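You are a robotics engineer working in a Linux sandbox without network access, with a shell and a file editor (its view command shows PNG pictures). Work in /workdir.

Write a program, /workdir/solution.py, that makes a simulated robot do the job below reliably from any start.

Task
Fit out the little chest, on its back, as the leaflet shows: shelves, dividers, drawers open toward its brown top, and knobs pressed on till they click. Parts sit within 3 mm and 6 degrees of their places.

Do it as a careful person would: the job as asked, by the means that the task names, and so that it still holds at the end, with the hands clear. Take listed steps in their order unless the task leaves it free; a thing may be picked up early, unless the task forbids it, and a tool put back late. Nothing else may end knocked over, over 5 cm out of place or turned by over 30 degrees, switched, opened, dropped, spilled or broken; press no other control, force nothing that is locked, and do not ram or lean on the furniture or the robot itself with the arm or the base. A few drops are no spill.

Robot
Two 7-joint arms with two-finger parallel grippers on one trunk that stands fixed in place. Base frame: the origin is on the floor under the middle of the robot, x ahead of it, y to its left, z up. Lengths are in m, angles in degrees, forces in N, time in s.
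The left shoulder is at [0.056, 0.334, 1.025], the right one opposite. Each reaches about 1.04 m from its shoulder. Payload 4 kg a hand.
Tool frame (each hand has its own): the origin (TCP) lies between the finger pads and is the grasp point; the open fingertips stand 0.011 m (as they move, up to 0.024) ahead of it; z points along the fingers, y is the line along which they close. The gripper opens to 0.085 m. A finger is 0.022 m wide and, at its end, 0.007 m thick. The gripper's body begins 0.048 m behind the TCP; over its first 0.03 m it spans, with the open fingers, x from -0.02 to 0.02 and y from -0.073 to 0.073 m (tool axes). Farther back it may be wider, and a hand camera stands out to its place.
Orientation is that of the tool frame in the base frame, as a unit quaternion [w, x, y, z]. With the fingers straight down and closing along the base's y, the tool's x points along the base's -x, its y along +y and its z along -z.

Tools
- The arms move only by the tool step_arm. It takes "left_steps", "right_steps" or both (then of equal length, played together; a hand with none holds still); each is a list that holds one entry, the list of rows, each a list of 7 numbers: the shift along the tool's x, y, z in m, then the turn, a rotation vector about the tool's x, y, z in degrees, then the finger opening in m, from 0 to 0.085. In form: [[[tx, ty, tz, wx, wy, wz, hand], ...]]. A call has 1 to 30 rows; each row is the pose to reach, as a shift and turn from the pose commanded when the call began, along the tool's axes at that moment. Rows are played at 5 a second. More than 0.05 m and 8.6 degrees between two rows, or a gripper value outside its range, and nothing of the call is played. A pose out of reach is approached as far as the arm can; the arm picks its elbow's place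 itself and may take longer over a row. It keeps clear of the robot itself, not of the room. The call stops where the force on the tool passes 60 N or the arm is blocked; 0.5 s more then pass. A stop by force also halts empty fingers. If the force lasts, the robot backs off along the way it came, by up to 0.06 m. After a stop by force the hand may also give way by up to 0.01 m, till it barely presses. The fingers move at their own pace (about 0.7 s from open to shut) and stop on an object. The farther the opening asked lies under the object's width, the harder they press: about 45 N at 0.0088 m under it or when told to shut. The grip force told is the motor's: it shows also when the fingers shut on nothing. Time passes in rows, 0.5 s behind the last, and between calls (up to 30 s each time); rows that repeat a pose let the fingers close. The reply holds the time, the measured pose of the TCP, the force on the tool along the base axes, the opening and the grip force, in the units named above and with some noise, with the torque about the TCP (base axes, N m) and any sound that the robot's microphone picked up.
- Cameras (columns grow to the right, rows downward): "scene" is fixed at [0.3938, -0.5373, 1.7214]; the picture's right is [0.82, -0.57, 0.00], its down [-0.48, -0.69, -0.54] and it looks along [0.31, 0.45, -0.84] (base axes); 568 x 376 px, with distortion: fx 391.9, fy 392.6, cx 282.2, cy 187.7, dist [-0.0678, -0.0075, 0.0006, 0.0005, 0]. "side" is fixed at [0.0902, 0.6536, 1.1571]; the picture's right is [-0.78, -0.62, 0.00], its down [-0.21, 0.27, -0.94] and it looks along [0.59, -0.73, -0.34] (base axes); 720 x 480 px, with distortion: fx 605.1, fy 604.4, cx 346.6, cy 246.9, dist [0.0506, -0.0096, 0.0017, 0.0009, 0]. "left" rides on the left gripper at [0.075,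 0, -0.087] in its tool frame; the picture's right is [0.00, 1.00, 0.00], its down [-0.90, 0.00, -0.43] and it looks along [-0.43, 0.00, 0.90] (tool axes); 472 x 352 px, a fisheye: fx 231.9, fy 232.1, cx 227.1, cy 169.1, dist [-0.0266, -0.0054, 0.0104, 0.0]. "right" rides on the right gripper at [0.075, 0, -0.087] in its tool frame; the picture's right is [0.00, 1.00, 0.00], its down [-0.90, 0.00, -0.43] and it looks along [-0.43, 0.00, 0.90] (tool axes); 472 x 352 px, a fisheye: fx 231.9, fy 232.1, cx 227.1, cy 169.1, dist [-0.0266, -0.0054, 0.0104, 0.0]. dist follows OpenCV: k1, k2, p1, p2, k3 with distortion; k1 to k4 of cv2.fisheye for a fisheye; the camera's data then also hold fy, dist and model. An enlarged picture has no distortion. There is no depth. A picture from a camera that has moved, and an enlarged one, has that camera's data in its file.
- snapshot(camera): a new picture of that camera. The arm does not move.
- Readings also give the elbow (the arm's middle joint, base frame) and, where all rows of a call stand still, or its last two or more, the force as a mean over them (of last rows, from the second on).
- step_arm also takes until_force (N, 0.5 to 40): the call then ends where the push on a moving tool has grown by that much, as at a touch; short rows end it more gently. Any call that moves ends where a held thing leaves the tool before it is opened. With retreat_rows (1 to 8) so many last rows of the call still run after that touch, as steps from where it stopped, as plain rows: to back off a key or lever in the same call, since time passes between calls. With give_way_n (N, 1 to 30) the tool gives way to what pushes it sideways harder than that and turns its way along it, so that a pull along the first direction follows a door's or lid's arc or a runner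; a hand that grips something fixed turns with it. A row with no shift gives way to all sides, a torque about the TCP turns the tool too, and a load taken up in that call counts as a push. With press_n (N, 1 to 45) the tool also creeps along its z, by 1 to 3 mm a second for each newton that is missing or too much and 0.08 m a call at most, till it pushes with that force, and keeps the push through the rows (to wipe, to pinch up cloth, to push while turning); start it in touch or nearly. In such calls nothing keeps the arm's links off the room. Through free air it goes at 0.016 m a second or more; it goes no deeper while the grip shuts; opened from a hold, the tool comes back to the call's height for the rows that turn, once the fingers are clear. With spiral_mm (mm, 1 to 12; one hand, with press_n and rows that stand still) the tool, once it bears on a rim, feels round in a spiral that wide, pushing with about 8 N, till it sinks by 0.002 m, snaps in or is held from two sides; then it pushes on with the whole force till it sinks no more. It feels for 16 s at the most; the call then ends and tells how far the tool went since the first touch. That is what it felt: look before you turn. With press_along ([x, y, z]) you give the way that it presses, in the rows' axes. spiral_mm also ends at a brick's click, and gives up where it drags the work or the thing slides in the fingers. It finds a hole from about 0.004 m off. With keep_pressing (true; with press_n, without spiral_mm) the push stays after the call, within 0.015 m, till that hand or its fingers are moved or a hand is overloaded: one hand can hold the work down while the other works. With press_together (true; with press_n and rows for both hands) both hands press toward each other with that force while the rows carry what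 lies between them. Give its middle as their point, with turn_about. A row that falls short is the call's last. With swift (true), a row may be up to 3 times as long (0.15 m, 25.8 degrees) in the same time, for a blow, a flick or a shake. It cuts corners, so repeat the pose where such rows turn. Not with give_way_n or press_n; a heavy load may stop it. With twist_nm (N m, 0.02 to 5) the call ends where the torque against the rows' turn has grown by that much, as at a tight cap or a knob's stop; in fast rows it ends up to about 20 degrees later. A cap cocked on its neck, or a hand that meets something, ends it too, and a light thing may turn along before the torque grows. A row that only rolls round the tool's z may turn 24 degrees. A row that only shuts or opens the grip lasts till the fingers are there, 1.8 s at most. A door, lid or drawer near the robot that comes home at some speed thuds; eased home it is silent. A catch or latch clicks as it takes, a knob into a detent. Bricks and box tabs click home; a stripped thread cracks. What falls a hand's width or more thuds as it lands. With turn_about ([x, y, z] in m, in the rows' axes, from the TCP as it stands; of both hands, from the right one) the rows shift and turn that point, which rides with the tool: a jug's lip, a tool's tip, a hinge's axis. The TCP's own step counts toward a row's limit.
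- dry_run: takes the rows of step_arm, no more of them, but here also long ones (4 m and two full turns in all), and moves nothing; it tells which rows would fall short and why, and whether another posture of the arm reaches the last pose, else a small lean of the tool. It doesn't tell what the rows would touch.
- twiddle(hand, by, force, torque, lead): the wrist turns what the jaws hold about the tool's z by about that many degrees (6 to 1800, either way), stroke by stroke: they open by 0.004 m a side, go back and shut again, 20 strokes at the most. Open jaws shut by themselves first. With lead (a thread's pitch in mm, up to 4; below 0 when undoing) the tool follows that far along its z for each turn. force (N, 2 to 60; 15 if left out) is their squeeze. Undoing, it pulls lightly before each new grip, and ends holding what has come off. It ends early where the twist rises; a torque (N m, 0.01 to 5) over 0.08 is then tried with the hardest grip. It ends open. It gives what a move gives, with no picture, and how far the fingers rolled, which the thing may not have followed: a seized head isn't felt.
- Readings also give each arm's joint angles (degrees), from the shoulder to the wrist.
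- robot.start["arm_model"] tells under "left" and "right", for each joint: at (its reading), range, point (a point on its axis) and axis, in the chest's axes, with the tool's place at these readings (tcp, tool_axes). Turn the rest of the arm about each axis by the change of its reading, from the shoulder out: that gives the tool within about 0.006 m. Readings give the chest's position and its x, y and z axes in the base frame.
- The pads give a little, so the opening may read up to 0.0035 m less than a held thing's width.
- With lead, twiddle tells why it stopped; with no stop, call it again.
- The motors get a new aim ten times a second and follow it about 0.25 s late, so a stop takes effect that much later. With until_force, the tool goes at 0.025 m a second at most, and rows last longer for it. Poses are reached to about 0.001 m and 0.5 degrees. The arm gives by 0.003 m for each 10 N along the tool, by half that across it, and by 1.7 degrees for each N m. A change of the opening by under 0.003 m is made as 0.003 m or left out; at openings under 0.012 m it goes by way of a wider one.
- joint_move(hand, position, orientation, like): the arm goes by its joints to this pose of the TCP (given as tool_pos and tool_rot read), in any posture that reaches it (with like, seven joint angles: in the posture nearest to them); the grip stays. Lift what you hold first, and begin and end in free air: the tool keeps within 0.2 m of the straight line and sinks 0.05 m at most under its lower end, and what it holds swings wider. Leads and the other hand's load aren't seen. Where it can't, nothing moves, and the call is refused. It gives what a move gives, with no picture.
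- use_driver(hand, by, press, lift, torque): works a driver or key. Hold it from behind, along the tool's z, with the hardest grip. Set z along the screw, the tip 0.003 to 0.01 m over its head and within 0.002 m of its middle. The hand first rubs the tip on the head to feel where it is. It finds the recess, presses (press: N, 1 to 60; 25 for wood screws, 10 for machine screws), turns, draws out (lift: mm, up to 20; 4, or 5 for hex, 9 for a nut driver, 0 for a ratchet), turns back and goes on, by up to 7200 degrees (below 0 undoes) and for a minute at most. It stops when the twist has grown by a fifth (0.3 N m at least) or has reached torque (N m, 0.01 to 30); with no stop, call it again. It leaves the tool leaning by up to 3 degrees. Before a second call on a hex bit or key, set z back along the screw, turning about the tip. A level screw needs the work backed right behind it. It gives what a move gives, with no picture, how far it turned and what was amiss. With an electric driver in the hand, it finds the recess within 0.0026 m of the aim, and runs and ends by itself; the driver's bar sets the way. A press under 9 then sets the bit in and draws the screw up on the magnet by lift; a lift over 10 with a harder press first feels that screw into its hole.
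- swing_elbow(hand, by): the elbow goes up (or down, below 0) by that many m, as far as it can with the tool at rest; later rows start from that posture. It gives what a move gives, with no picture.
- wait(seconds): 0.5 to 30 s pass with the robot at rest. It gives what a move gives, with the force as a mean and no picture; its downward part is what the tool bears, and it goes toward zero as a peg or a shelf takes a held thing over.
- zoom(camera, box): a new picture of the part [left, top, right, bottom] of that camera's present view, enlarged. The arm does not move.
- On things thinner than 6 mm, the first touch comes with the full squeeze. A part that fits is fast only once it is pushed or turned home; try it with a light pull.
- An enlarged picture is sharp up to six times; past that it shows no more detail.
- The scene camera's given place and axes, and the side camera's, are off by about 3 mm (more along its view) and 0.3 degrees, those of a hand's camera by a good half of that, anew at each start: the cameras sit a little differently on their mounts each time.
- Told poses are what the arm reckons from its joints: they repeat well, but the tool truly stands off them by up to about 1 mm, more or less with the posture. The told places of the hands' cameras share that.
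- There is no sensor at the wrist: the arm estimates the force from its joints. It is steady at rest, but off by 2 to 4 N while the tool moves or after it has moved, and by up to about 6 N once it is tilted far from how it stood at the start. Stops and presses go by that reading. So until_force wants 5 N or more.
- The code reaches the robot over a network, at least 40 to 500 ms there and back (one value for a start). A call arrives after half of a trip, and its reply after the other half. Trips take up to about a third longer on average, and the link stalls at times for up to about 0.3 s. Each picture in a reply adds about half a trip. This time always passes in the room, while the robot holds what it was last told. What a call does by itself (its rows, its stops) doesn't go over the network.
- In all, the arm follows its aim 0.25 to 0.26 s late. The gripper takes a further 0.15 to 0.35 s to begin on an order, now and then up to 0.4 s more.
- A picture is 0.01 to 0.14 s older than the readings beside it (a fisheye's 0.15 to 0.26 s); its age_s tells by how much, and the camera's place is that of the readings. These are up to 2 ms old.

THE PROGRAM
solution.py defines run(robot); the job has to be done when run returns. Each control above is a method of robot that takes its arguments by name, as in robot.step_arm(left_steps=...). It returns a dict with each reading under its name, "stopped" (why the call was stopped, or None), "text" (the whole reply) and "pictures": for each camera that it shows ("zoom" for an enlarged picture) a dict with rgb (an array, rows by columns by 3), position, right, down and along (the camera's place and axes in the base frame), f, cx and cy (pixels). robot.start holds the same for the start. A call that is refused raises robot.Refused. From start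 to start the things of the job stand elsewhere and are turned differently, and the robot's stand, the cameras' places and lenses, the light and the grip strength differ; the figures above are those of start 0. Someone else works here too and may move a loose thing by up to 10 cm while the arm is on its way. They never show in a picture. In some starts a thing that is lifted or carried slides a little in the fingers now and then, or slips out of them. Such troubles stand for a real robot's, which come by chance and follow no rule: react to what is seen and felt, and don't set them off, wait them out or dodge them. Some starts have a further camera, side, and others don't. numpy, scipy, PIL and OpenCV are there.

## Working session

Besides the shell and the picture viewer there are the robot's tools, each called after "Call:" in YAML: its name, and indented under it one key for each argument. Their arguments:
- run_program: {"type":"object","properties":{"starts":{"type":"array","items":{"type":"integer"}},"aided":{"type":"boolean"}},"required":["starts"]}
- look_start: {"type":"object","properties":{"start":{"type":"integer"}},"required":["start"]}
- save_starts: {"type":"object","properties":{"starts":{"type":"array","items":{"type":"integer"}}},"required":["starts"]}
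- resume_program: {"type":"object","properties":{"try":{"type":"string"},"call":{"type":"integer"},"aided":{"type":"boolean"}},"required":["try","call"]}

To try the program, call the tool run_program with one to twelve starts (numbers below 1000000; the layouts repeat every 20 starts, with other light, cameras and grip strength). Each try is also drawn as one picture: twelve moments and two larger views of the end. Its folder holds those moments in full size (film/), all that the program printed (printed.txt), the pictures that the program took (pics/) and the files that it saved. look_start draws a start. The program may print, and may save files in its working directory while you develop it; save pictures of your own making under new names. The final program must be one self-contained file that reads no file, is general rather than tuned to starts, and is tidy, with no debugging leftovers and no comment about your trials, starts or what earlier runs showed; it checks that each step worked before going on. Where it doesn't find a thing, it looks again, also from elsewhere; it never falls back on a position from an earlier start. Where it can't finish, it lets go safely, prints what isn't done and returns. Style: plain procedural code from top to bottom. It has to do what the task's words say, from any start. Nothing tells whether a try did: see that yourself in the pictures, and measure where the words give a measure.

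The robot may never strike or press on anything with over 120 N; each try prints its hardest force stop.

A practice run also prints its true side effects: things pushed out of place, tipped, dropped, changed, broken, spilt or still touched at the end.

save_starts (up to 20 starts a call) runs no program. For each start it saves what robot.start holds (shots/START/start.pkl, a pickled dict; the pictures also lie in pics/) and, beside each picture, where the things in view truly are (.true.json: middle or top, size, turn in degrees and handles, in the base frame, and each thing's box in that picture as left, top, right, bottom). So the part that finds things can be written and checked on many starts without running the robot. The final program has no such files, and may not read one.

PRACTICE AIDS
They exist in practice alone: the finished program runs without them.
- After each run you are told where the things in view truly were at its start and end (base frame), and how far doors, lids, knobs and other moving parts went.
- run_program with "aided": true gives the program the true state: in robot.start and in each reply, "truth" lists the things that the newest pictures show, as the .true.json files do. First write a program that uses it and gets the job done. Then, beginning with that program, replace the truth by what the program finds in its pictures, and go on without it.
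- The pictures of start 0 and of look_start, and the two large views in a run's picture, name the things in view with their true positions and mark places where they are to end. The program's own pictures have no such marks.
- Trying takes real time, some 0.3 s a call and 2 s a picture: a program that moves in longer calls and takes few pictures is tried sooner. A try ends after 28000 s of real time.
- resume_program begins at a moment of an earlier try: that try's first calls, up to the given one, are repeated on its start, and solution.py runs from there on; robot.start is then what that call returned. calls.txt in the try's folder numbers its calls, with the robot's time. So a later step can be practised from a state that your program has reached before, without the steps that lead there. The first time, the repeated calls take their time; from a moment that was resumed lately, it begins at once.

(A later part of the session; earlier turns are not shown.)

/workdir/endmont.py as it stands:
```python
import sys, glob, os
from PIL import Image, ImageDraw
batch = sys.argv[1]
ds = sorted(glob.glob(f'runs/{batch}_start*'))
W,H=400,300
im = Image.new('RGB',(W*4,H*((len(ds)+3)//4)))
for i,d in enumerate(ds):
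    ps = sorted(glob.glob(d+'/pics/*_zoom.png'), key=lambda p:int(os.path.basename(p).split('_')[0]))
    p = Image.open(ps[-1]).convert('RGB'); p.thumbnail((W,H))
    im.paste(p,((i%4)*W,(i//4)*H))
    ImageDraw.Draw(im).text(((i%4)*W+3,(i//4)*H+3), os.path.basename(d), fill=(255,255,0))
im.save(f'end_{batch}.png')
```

Call:
run_program:
  starts: [4260,4261,4262,4263,4264,4265,4266,4267,4268,4269]

```text
start 4260: the program ran to its end; ended at 1690 s after 798 calls; force stops 0; side effects: none; picture: runs/028_start4260/film.png
truly, at the start (base frame, m): chest shelf middle [0.765, 0.245, 0.794], turned -90.0 degrees; chest shelf middle [0.815, 0.245, 0.794], turned -90.0 degrees; chest divider middle [0.69, 0.235, 0.797], turned -90.0 degrees; chest divider middle [0.69, 0.19, 0.797], turned -90.0 degrees; chest divider middle [0.69, 0.145, 0.797], turned -90.0 degrees; red little drawer middle [0.723, -0.48, 0.794], turned 156.0 degrees; yellow little drawer middle [0.572, 0.156, 0.803], turned -87.0 degrees; blue little drawer middle [0.715, -0.17, 0.803], turned 0.0 degrees; green little drawer middle [0.689, -0.301, 0.803], turned -5.0 degrees; pink little drawer middle [0.62, -0.185, 0.803], turned -90.0 degrees; purple little drawer middle [0.934, -0.196, 0.794], turned -116.0 degrees; drawer knob middle [0.578, -0.333, 0.778], turned -101.0 degrees; drawer knob middle [0.563, -0.267, 0.778], turned -178.0 degrees; drawer knob middle [0.733, 0.299, 0.778], turned 171.0 degrees; drawer knob middle [0.675, 0.367, 0.778], turned 45.0 degrees; drawer knob middle [0.629, 0.342, 0.778], turned 25.0 degrees
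truly, at the end (base frame, m): chest shelf middle [0.656, 0.0, 0.806], turned -90.0 degrees; chest shelf middle [0.705, -0.001, 0.806], turned -90.0 degrees; chest divider middle [0.73, -0.029, 0.803], turned -90.0 degrees; chest divider middle [0.73, 0.027, 0.803], turned -90.0 degrees; chest divider middle [0.68, 0.0, 0.803], turned -90.0 degrees; red little drawer middle [0.73, 0.056, 0.815], turned -90.0 degrees; yellow little drawer middle [0.73, -0.001, 0.815], turned -90.0 degrees; blue little drawer middle [0.73, -0.057, 0.815], turned -90.0 degrees; green little drawer middle [0.68, 0.042, 0.815], turned -90.0 degrees; pink little drawer middle [0.681, -0.042, 0.815], turned -90.0 degrees; purple little drawer middle [0.632, 0.001, 0.815], turned -90.0 degrees; drawer knob middle [0.632, 0.001, 0.851], turned 7.0 degrees; drawer knob middle [0.681, -0.042, 0.851], turned 109.0 degrees; drawer knob middle [0.73, -0.001, 0.851], turned -176.0 degrees; drawer knob middle [0.73, -0.057, 0.851], turned -11.0 degrees; drawer knob middle [0.73, 0.056, 0.851], turned -5.0 degrees
The chest is fitted out.

start 4261: the program ran to its end; ended at 1200 s after 659 calls; force stops 0; side effects: none; picture: runs/028_start4261/film.png
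truly, at the start (base frame, m): chest shelf middle [0.765, 0.195, 0.794], turned -90.0 degrees; chest shelf middle [0.815, 0.195, 0.794], turned -90.0 degrees; chest divider middle [0.69, 0.185, 0.797], turned -90.0 degrees; chest divider middle [0.69, 0.14, 0.797], turned -90.0 degrees; chest divider middle [0.69, 0.095, 0.797], turned -90.0 degrees; red little drawer middle [0.745, -0.329, 0.803], turned -78.0 degrees; yellow little drawer middle [0.656, 0.346, 0.803], turned 35.0 degrees; blue little drawer middle [0.715, -0.22, 0.803], turned 0.0 degrees; green little drawer middle [0.686, -0.423, 0.803], turned -145.0 degrees; pink little drawer middle [0.62, -0.235, 0.803], turned -90.0 degrees; purple little drawer middle [0.873, -0.268, 0.801], turned 50.0 degrees; drawer knob middle [0.768, -0.424, 0.778], turned 163.0 degrees; drawer knob middle [0.595, -0.366, 0.778], turned -155.0 degrees; drawer knob middle [0.731, 0.343, 0.778], turned -173.0 degrees; drawer knob middle [0.55, 0.196, 0.778], turned -23.0 degrees; drawer knob middle [0.675, 0.228, 0.778], turned -94.0 degrees
truly, at the end (base frame, m): chest shelf middle [0.656, -0.05, 0.806], turned -90.0 degrees; chest shelf middle [0.705, -0.051, 0.806], turned -90.0 degrees; chest divider middle [0.729, -0.078, 0.803], turned -90.0 degrees; chest divider middle [0.729, -0.022, 0.803], turned -90.0 degrees; chest divider middle [0.68, -0.05, 0.803], turned -90.0 degrees; red little drawer middle [0.73, 0.005, 0.815], turned -90.0 degrees; yellow little drawer middle [0.729, -0.05, 0.815], turned -90.0 degrees; blue little drawer middle [0.729, -0.105, 0.815], turned -90.0 degrees; green little drawer middle [0.681, -0.008, 0.815], turned -90.0 degrees; pink little drawer middle [0.68, -0.092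, 0.815], turned -90.0 degrees; purple little drawer middle [0.631, -0.049, 0.815], turned -90.0 degrees; drawer knob middle [0.68, -0.092, 0.851], turned 102.0 degrees; drawer knob middle [0.631, -0.049, 0.851], turned -41.0 degrees; drawer knob middle [0.729, -0.05, 0.851], turned -169.0 degrees; drawer knob middle [0.729, -0.105, 0.851], turned -126.0 degrees; drawer knob middle [0.73, 0.005, 0.851], turned -2.0 degrees
The chest is fitted out.

start 4262: the program ran to its end; ended at 985 s after 541 calls; force stops 0; side effects: none; picture: runs/028_start4262/film.png
truly, at the start (base frame, m): chest shelf middle [0.715, 0.295, 0.794], turned -90.0 degrees; chest shelf middle [0.765, 0.295, 0.794], turned -90.0 degrees; chest divider middle [0.64, 0.285, 0.797], turned -90.0 degrees; chest divider middle [0.64, 0.24, 0.797], turned -90.0 degrees; chest divider middle [0.64, 0.195, 0.797], turned -90.0 degrees; red little drawer middle [0.665, -0.21, 0.803], turned 90.0 degrees; yellow little drawer middle [0.59, 0.393, 0.803], turned -49.0 degrees; blue little drawer middle [0.665, -0.12, 0.803], turned 0.0 degrees; green little drawer middle [0.645, -0.316, 0.803], turned 140.0 degrees; pink little drawer middle [0.509, -0.209, 0.803], turned -129.0 degrees; purple little drawer middle [0.828, -0.199, 0.799], turned -82.0 degrees; drawer knob middle [0.731, -0.308, 0.778], turned -12.0 degrees; drawer knob middle [0.598, -0.215, 0.778], turned -56.0 degrees; drawer knob middle [0.486, 0.282, 0.778], turned -146.0 degrees; drawer knob middle [0.501, 0.23, 0.778], turned -19.0 degrees; drawer knob middle [0.48, 0.324, 0.778], turned -44.0 degrees
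truly, at the end (base frame, m): chest shelf middle [0.606, 0.05, 0.806], turned -90.0 degrees; chest shelf middle [0.655, 0.05, 0.806], turned -90.0 degrees; chest divider middle [0.679, 0.022, 0.803], turned -90.0 degrees; chest divider middle [0.679, 0.078, 0.803], turned -90.0 degrees; chest divider middle [0.63, 0.05, 0.803], turned -90.0 degrees; red little drawer middle [0.679, 0.106, 0.815], turned -90.0 degrees; yellow little drawer middle [0.679, 0.051, 0.815], turned -90.0 degrees; blue little drawer middle [0.68, -0.006, 0.815], turned -90.0 degrees; green little drawer middle [0.63, 0.092, 0.815], turned -90.0 degrees; pink little drawer middle [0.631, 0.009, 0.815], turned -90.0 degrees; purple little drawer middle [0.582, 0.05, 0.815], turned -90.0 degrees; drawer knob middle [0.631, 0.009, 0.851], turned 94.0 degrees; drawer knob middle [0.582, 0.05, 0.851], turned 32.0 degrees; drawer knob middle [0.63, 0.092, 0.851], turned -52.0 degrees; drawer knob middle [0.679, 0.106, 0.851], turned 45.0 degrees; drawer knob middle [0.679, 0.051, 0.851], turned -165.0 degrees
The chest is fitted out.

start 4263: the program ran to its end; ended at 792 s after 511 calls; force stops 0; side effects: none; picture: runs/028_start4263/film.png
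truly, at the start (base frame, m): chest shelf middle [0.665, 0.195, 0.794], turned -90.0 degrees; chest shelf middle [0.715, 0.195, 0.794], turned -90.0 degrees; chest divider middle [0.59, 0.185, 0.797], turned -90.0 degrees; chest divider middle [0.59, 0.14, 0.797], turned -90.0 degrees; chest divider middle [0.59, 0.095, 0.797], turned -90.0 degrees; red little drawer middle [0.463, -0.432, 0.803], turned 100.0 degrees; yellow little drawer middle [0.441, 0.179, 0.803], turned -84.0 degrees; blue little drawer middle [0.615, -0.22, 0.803], turned 0.0 degrees; green little drawer middle [0.646, -0.465, 0.803], turned 12.0 degrees; pink little drawer middle [0.52, -0.235, 0.803], turned -90.0 degrees; purple little drawer middle [0.72, -0.306, 0.803], turned -116.0 degrees; drawer knob middle [0.553, -0.329, 0.778], turned -15.0 degrees; drawer knob middle [0.466, -0.331, 0.778], turned -113.0 degrees; drawer knob middle [0.463, 0.105, 0.778], turned 3.0 degrees; drawer knob middle [0.629, 0.248, 0.778], turned 64.0 degrees; drawer knob middle [0.622, 0.291, 0.778], turned -13.0 degrees
truly, at the end (base frame, m): chest shelf middle [0.556, -0.051, 0.806], turned -90.0 degrees; chest shelf middle [0.605, -0.051, 0.806], turned -90.0 degrees; chest divider middle [0.629, -0.078, 0.803], turned -90.0 degrees; chest divider middle [0.629, -0.022, 0.803], turned -90.0 degrees; chest divider middle [0.58, -0.05, 0.803], turned -90.0 degrees; red little drawer middle [0.63, 0.006, 0.815], turned -90.0 degrees; yellow little drawer middle [0.63, -0.049, 0.815], turned -90.0 degrees; blue little drawer middle [0.63, -0.106, 0.815], turned -90.0 degrees; green little drawer middle [0.581, -0.008, 0.815], turned -89.0 degrees; pink little drawer middle [0.581, -0.091, 0.815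], turned -90.0 degrees; purple little drawer middle [0.532, -0.05, 0.815], turned -90.0 degrees; drawer knob middle [0.63, 0.006, 0.851], turned -59.0 degrees; drawer knob middle [0.532, -0.05, 0.851], turned -8.0 degrees; drawer knob middle [0.581, -0.008, 0.851], turned -75.0 degrees; drawer knob middle [0.63, -0.049, 0.851], turned -73.0 degrees; drawer knob middle [0.63, -0.106, 0.851], turned -5.0 degrees
The chest is fitted out.

start 4264: the program ran to its end; ended at 993 s after 533 calls; force stops 0; side effects: none; picture: runs/028_start4264/film.png
truly, at the start (base frame, m): chest shelf middle [0.765, 0.245, 0.794], turned -90.0 degrees; chest shelf middle [0.815, 0.245, 0.794], turned -90.0 degrees; chest divider middle [0.69, 0.235, 0.797], turned -90.0 degrees; chest divider middle [0.69, 0.19, 0.797], turned -90.0 degrees; chest divider middle [0.69, 0.145, 0.797], turned -90.0 degrees; red little drawer middle [0.711, -0.462, 0.794], turned -103.0 degrees; yellow little drawer middle [0.748, 0.373, 0.803], turned -148.0 degrees; blue little drawer middle [0.715, -0.17, 0.803], turned 0.0 degrees; green little drawer middle [0.793, -0.292, 0.803], turned -46.0 degrees; pink little drawer middle [0.62, -0.185, 0.803], turned -90.0 degrees; purple little drawer middle [0.866, -0.146, 0.802], turned 180.0 degrees; drawer knob middle [0.75, -0.377, 0.778], turned -30.0 degrees; drawer knob middle [0.619, -0.391, 0.778], turned 151.0 degrees; drawer knob middle [0.682, 0.373, 0.778], turned -165.0 degrees; drawer knob middle [0.63, 0.296, 0.778], turned -167.0 degrees; drawer knob middle [0.529, 0.272, 0.778], turned 12.0 degrees
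truly, at the end (base frame, m): chest shelf middle [0.656, 0.0, 0.806], turned -90.0 degrees; chest shelf middle [0.705, -0.001, 0.806], turned -90.0 degrees; chest divider middle [0.729, -0.028, 0.803], turned -90.0 degrees; chest divider middle [0.729, 0.028, 0.803], turned -90.0 degrees; chest divider middle [0.68, 0.0, 0.803], turned -90.0 degrees; red little drawer middle [0.73, 0.056, 0.815], turned -90.0 degrees; yellow little drawer middle [0.729, 0.0, 0.815], turned -90.0 degrees; blue little drawer middle [0.729, -0.056, 0.815], turned -89.0 degrees; green little drawer middle [0.681, 0.042, 0.815], turned -90.0 degrees; pink little drawer middle [0.68, -0.042, 0.815], turned -90.0 degrees; purple little drawer middle [0.631, 0.0, 0.815], turned -90.0 degrees; drawer knob middle [0.68, -0.042, 0.851], turned -76.0 degrees; drawer knob middle [0.631, 0.0, 0.851], turned -105.0 degrees; drawer knob middle [0.729, -0.056, 0.851], turned -132.0 degrees; drawer knob middle [0.73, 0.056, 0.851], turned -76.0 degrees; drawer knob middle [0.681, 0.042, 0.851], turned 74.0 degrees
The chest is fitted out.

start 4265: the program ran to its end; ended at 984 s after 565 calls; force stops 0; side effects: none; picture: runs/028_start4265/film.png
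truly, at the start (base frame, m): chest shelf middle [0.715, 0.295, 0.794], turned -90.0 degrees; chest shelf middle [0.765, 0.295, 0.794], turned -90.0 degrees; chest divider middle [0.64, 0.285, 0.797], turned -90.0 degrees; chest divider middle [0.64, 0.24, 0.797], turned -90.0 degrees; chest divider middle [0.64, 0.195, 0.797], turned -90.0 degrees; red little drawer middle [0.695, -0.212, 0.803], turned 12.0 degrees; yellow little drawer middle [0.521, 0.446, 0.803], turned -173.0 degrees; blue little drawer middle [0.489, -0.335, 0.803], turned 0.0 degrees; green little drawer middle [0.586, -0.438, 0.781], turned 5.0 degrees; pink little drawer middle [0.57, -0.135, 0.803], turned -90.0 degrees; purple little drawer middle [0.762, 0.049, 0.803], turned -89.0 degrees; drawer knob middle [0.517, -0.258, 0.778], turned 48.0 degrees; drawer knob middle [0.666, -0.326, 0.778], turned 177.0 degrees; drawer knob middle [0.726, 0.177, 0.778], turned 69.0 degrees; drawer knob middle [0.648, 0.321, 0.778], turned -140.0 degrees; drawer knob middle [0.59, 0.192, 0.778], turned 60.0 degrees
truly, at the end (base frame, m): chest shelf middle [0.606, 0.05, 0.806], turned -90.0 degrees; chest shelf middle [0.655, 0.05, 0.806], turned -90.0 degrees; chest divider middle [0.679, 0.022, 0.803], turned -90.0 degrees; chest divider middle [0.679, 0.078, 0.803], turned -90.0 degrees; chest divider middle [0.63, 0.05, 0.803], turned -90.0 degrees; red little drawer middle [0.679, 0.105, 0.815], turned -90.0 degrees; yellow little drawer middle [0.679, 0.05, 0.815], turned -90.0 degrees; blue little drawer middle [0.679, -0.005, 0.815], turned -90.0 degrees; green little drawer middle [0.63, 0.093, 0.815], turned -90.0 degrees; pink little drawer middle [0.63, 0.009, 0.815], turned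 -90.0 degrees; purple little drawer middle [0.582, 0.051, 0.815], turned -90.0 degrees; drawer knob middle [0.582, 0.051, 0.851], turned 139.0 degrees; drawer knob middle [0.63, 0.009, 0.851], turned -76.0 degrees; drawer knob middle [0.63, 0.093, 0.851], turned -146.0 degrees; drawer knob middle [0.679, 0.05, 0.851], turned -6.0 degrees; drawer knob middle [0.679, 0.105, 0.851], turned 164.0 degrees
The chest is fitted out.

start 4266: the program ran to its end; ended at 979 s after 508 calls; force stops 0; side effects: none; picture: runs/028_start4266/film.png
truly, at the start (base frame, m): chest shelf middle [0.665, 0.245, 0.794], turned -90.0 degrees; chest shelf middle [0.715, 0.245, 0.794], turned -90.0 degrees; chest divider middle [0.59, 0.235, 0.797], turned -90.0 degrees; chest divider middle [0.59, 0.19, 0.797], turned -90.0 degrees; chest divider middle [0.59, 0.145, 0.797], turned -90.0 degrees; red little drawer middle [0.582, -0.285, 0.803], turned -32.0 degrees; yellow little drawer middle [0.642, 0.384, 0.803], turned 31.0 degrees; blue little drawer middle [0.615, -0.17, 0.803], turned 0.0 degrees; green little drawer middle [0.705, -0.37, 0.803], turned -67.0 degrees; pink little drawer middle [0.52, -0.185, 0.803], turned -90.0 degrees; purple little drawer middle [0.735, -0.193, 0.803], turned -100.0 degrees; drawer knob middle [0.443, -0.293, 0.778], turned -106.0 degrees; drawer knob middle [0.665, -0.293, 0.778], turned -63.0 degrees; drawer knob middle [0.489, 0.249, 0.778], turned 112.0 degrees; drawer knob middle [0.584, 0.399, 0.778], turned -48.0 degrees; drawer knob middle [0.561, 0.293, 0.778], turned -96.0 degrees
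truly, at the end (base frame, m): chest shelf middle [0.556, 0.0, 0.806], turned -90.0 degrees; chest shelf middle [0.605, -0.001, 0.806], turned -90.0 degrees; chest divider middle [0.63, -0.028, 0.803], turned -90.0 degrees; chest divider middle [0.58, 0.0, 0.803], turned -90.0 degrees; chest divider middle [0.629, 0.028, 0.803], turned -90.0 degrees; red little drawer middle [0.629, 0.056, 0.815], turned -90.0 degrees; yellow little drawer middle [0.629, 0.001, 0.815], turned -90.0 degrees; blue little drawer middle [0.63, -0.056, 0.815], turned -90.0 degrees; green little drawer middle [0.58, 0.042, 0.815], turned -90.0 degrees; pink little drawer middle [0.58, -0.042, 0.815], turned -90.0 degrees; purple little drawer middle [0.532, 0.0, 0.815], turned -90.0 degrees; drawer knob middle [0.532, 0.0, 0.851], turned -18.0 degrees; drawer knob middle [0.58, 0.042, 0.851], turned 54.0 degrees; drawer knob middle [0.629, 0.001, 0.851], turned 174.0 degrees; drawer knob middle [0.63, -0.056, 0.851], turned -17.0 degrees; drawer knob middle [0.629, 0.056, 0.851], turned -37.0 degrees
The chest is fitted out.

start 4267: the program ran to its end; ended at 1112 s after 598 calls; force stops 0; side effects: none; picture: runs/028_start4267/film.png
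truly, at the start (base frame, m): chest shelf middle [0.765, 0.345, 0.794], turned -90.0 degrees; chest shelf middle [0.815, 0.345, 0.794], turned -90.0 degrees; chest divider middle [0.69, 0.335, 0.797], turned -90.0 degrees; chest divider middle [0.69, 0.29, 0.797], turned -90.0 degrees; chest divider middle [0.69, 0.245, 0.797], turned -90.0 degrees; red little drawer middle [0.541, -0.209, 0.803], turned 32.0 degrees; yellow little drawer middle [0.615, 0.469, 0.803], turned 91.0 degrees; blue little drawer middle [0.715, -0.07, 0.803], turned 0.0 degrees; green little drawer middle [0.697, -0.328, 0.802], turned -49.0 degrees; pink little drawer middle [0.62, -0.085, 0.803], turned -90.0 degrees; purple little drawer middle [0.915, -0.055, 0.799], turned -175.0 degrees; drawer knob middle [0.602, -0.205, 0.778], turned 147.0 degrees; drawer knob middle [0.616, -0.311, 0.778], turned 124.0 degrees; drawer knob middle [0.809, 0.226, 0.778], turned -32.0 degrees; drawer knob middle [0.56, 0.46, 0.778], turned 28.0 degrees; drawer knob middle [0.576, 0.335, 0.778], turned 8.0 degrees
truly, at the end (base frame, m): chest shelf middle [0.656, 0.1, 0.806], turned 90.0 degrees; chest shelf middle [0.705, 0.099, 0.806], turned 90.0 degrees; chest divider middle [0.729, 0.072, 0.803], turned -90.0 degrees; chest divider middle [0.729, 0.128, 0.803], turned -90.0 degrees; chest divider middle [0.68, 0.1, 0.803], turned -90.0 degrees; red little drawer middle [0.73, 0.157, 0.815], turned -90.0 degrees; yellow little drawer middle [0.73, 0.101, 0.815], turned -90.0 degrees; blue little drawer middle [0.73, 0.045, 0.815], turned -90.0 degrees; green little drawer middle [0.68, 0.142, 0.815], turned -90.0 degrees; pink little drawer middle [0.681, 0.058, 0.815], turned -90.0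 degrees; purple little drawer middle [0.631, 0.099, 0.815], turned -90.0 degrees; drawer knob middle [0.681, 0.058, 0.851], turned -77.0 degrees; drawer knob middle [0.631, 0.099, 0.851], turned -170.0 degrees; drawer knob middle [0.73, 0.045, 0.851], turned -47.0 degrees; drawer knob middle [0.73, 0.101, 0.851], turned 122.0 degrees; drawer knob middle [0.73, 0.157, 0.851], turned -6.0 degrees
The chest is fitted out.

start 4268: the program ran to its end; ended at 898 s after 515 calls; force stops 0; side effects: none; picture: runs/028_start4268/film.png
truly, at the start (base frame, m): chest shelf middle [0.715, 0.345, 0.794], turned -90.0 degrees; chest shelf middle [0.765, 0.345, 0.794], turned -90.0 degrees; chest divider middle [0.64, 0.335, 0.797], turned -90.0 degrees; chest divider middle [0.64, 0.29, 0.797], turned -90.0 degrees; chest divider middle [0.64, 0.245, 0.797], turned -90.0 degrees; red little drawer middle [0.691, -0.242, 0.803], turned 118.0 degrees; yellow little drawer middle [0.641, 0.465, 0.803], turned -94.0 degrees; blue little drawer middle [0.665, -0.07, 0.803], turned 0.0 degrees; green little drawer middle [0.604, -0.356, 0.794], turned 8.0 degrees; pink little drawer middle [0.57, -0.085, 0.803], turned -90.0 degrees; purple little drawer middle [0.826, -0.141, 0.801], turned 169.0 degrees; drawer knob middle [0.575, -0.277, 0.778], turned -150.0 degrees; drawer knob middle [0.611, -0.191, 0.778], turned -3.0 degrees; drawer knob middle [0.601, 0.374, 0.778], turned 17.0 degrees; drawer knob middle [0.505, 0.3, 0.778], turned 55.0 degrees; drawer knob middle [0.592, 0.266, 0.778], turned -65.0 degrees
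truly, at the end (base frame, m): chest shelf middle [0.606, 0.099, 0.806], turned 90.0 degrees; chest shelf middle [0.655, 0.1, 0.806], turned 90.0 degrees; chest divider middle [0.68, 0.072, 0.803], turned -90.0 degrees; chest divider middle [0.63, 0.1, 0.803], turned -90.0 degrees; chest divider middle [0.68, 0.128, 0.803], turned -90.0 degrees; red little drawer middle [0.68, 0.155, 0.815], turned -90.0 degrees; yellow little drawer middle [0.68, 0.1, 0.815], turned -90.0 degrees; blue little drawer middle [0.68, 0.044, 0.815], turned -90.0 degrees; green little drawer middle [0.631, 0.142, 0.815], turned -90.0 degrees; pink little drawer middle [0.63, 0.059, 0.815], turned -90.0 degrees; purple little drawer middle [0.581, 0.1, 0.815], turned -90.0 degrees; drawer knob middle [0.581, 0.1, 0.851], turned -56.0 degrees; drawer knob middle [0.63, 0.059, 0.851], turned 71.0 degrees; drawer knob middle [0.68, 0.044, 0.851], turned 103.0 degrees; drawer knob middle [0.68, 0.155, 0.851], turned 113.0 degrees; drawer knob middle [0.68, 0.1, 0.851], turned -20.0 degrees
The chest is fitted out.

start 4269: the program ran to its end; ended at 879 s after 523 calls; force stops 0; side effects: none; picture: runs/028_start4269/film.png
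truly, at the start (base frame, m): chest shelf middle [0.765, 0.195, 0.794], turned -90.0 degrees; chest shelf middle [0.815, 0.195, 0.794], turned -90.0 degrees; chest divider middle [0.69, 0.185, 0.797], turned -90.0 degrees; chest divider middle [0.69, 0.14, 0.797], turned -90.0 degrees; chest divider middle [0.69, 0.095, 0.797], turned -90.0 degrees; red little drawer middle [0.566, -0.452, 0.803], turned 58.0 degrees; yellow little drawer middle [0.544, 0.178, 0.803], turned -170.0 degrees; blue little drawer middle [0.715, -0.22, 0.803], turned 0.0 degrees; green little drawer middle [0.555, -0.342, 0.803], turned 79.0 degrees; pink little drawer middle [0.62, -0.235, 0.803], turned -90.0 degrees; purple little drawer middle [0.862, -0.318, 0.802], turned 139.0 degrees; drawer knob middle [0.729, -0.356, 0.778], turned 37.0 degrees; drawer knob middle [0.669, -0.382, 0.778], turned -64.0 degrees; drawer knob middle [0.729, 0.307, 0.778], turned 81.0 degrees; drawer knob middle [0.65, 0.337, 0.778], turned -123.0 degrees; drawer knob middle [0.711, 0.247, 0.778], turned 77.0 degrees
truly, at the end (base frame, m): chest shelf middle [0.656, -0.052, 0.806], turned -90.0 degrees; chest shelf middle [0.705, -0.051, 0.806], turned -90.0 degrees; chest divider middle [0.729, -0.079, 0.803], turned -89.0 degrees; chest divider middle [0.729, -0.022, 0.803], turned -90.0 degrees; chest divider middle [0.68, -0.051, 0.803], turned -90.0 degrees; red little drawer middle [0.729, 0.006, 0.815], turned -90.0 degrees; yellow little drawer middle [0.729, -0.05, 0.815], turned -90.0 degrees; blue little drawer middle [0.729, -0.106, 0.815], turned -89.0 degrees; green little drawer middle [0.681, -0.008, 0.815], turned -90.0 degrees; pink little drawer middle [0.68, -0.092,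 0.815], turned -90.0 degrees; purple little drawer middle [0.632, -0.049, 0.815], turned -90.0 degrees; drawer knob middle [0.68, -0.092, 0.851], turned -24.0 degrees; drawer knob middle [0.632, -0.049, 0.851], turned 38.0 degrees; drawer knob middle [0.729, -0.106, 0.851], turned 126.0 degrees; drawer knob middle [0.729, -0.05, 0.851], turned -78.0 degrees; drawer knob middle [0.729, 0.006, 0.851], turned 74.0 degrees
The chest is fitted out.
```

```bash
cd /workdir; python3 endmont.py 028; ls runs/028_start4260; head -5 runs/028_start4260/calls.txt | cut -c1-250; for r in runs/028_*; do echo $r $(grep -c "left the tool" $r/calls.txt) $(cat $r/printed.txt | tail -2 | tr '\n' ' '); done; cut -d' ' -f3- runs/028_*/calls.txt | sed 's/[0-9.-]\+//g' | cut -c1-80 | sort | uniq -c | sort -rn | head -12
```

```text
calls.txt
film
film.png
pics
printed.txt
solution.py
1 13.4 s joint_move
2 14.5 s step_arm
3 18.3 s joint_move
4 19.6 s step_arm
5 20.1 s zoom
runs/028_start4260 0 The chest is fitted out.
runs/028_start4261 0 The chest is fitted out.
runs/028_start4262 0 The chest is fitted out.
runs/028_start4263 0 The chest is fitted out.
runs/028_start4264 0 The chest is fitted out.
runs/028_start4265 0 The chest is fitted out.
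runs/028_start4266 0 The chest is fitted out.
runs/028_start4267 0 The chest is fitted out.
runs/028_start4268 0 The chest is fitted out.
runs/028_start4269 0 The chest is fitted out.
   3280 s step_arm
   1524 s zoom
    917 s joint_move
     24 s wait
```

View /workdir/end_028.png

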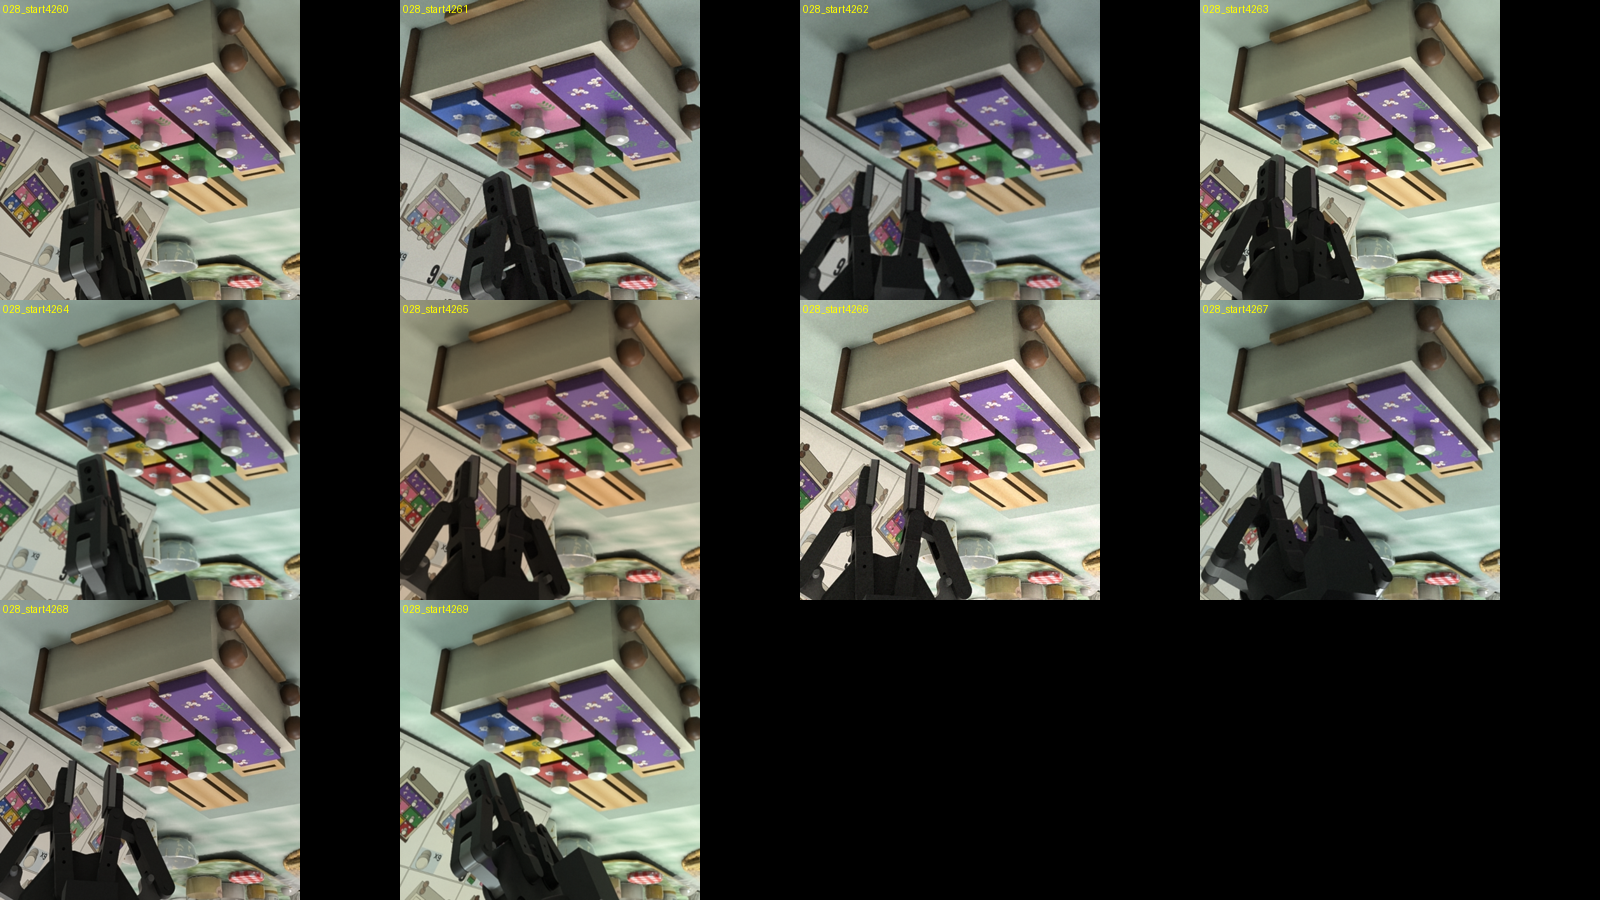

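```bash
cd /workdir && cat > waits.py <<'EOF'
import sys,glob,numpy as np
for r in sorted(glob.glob(f'runs/{sys.argv[1]}_*')):
    L=[l.split() for l in open(r+'/calls.txt') if l[0].isdigit()]
    t=np.array([float(l[1]) for l in L]); k=[l[3] for l in L]
    print(r[-4:],[(int(L[i][0]),round(t[i]-t[i-1],1)) for i in range(1,len(L)) if k[i]=='wait'])
EOF
python3 waits.py 028; md5sum solution.py
```

```text
4260 [(212, np.float64(1.9)), (400, np.float64(1.9)), (423, np.float64(1.9)), (473, np.float64(1.9)), (572, np.float64(1.9))]
4261 [(279, np.float64(1.7)), (307, np.float64(1.7)), (395, np.float64(1.7)), (542, np.float64(1.2))]
4262 [(353, np.float64(1.2))]
4263 [(72, np.float64(1.0))]
4264 [(361, np.float64(1.3))]
4265 [(382, np.float64(1.1)), (385, np.float64(1.2))]
4266 [(342, np.float64(1.4))]
4267 [(190, np.float64(1.2)), (536, np.float64(1.2)), (538, np.float64(1.2)), (549, np.float64(1.2)), (551, np.float64(1.2)), (562, np.float64(1.2)), (564, np.float64(1.2))]
4268 []
4269 [(248, np.float64(1.1)), (251, np.float64(1.1))]
35c8bb9d49ba522d4d4bcc5cc0c72e06  solution.py
```

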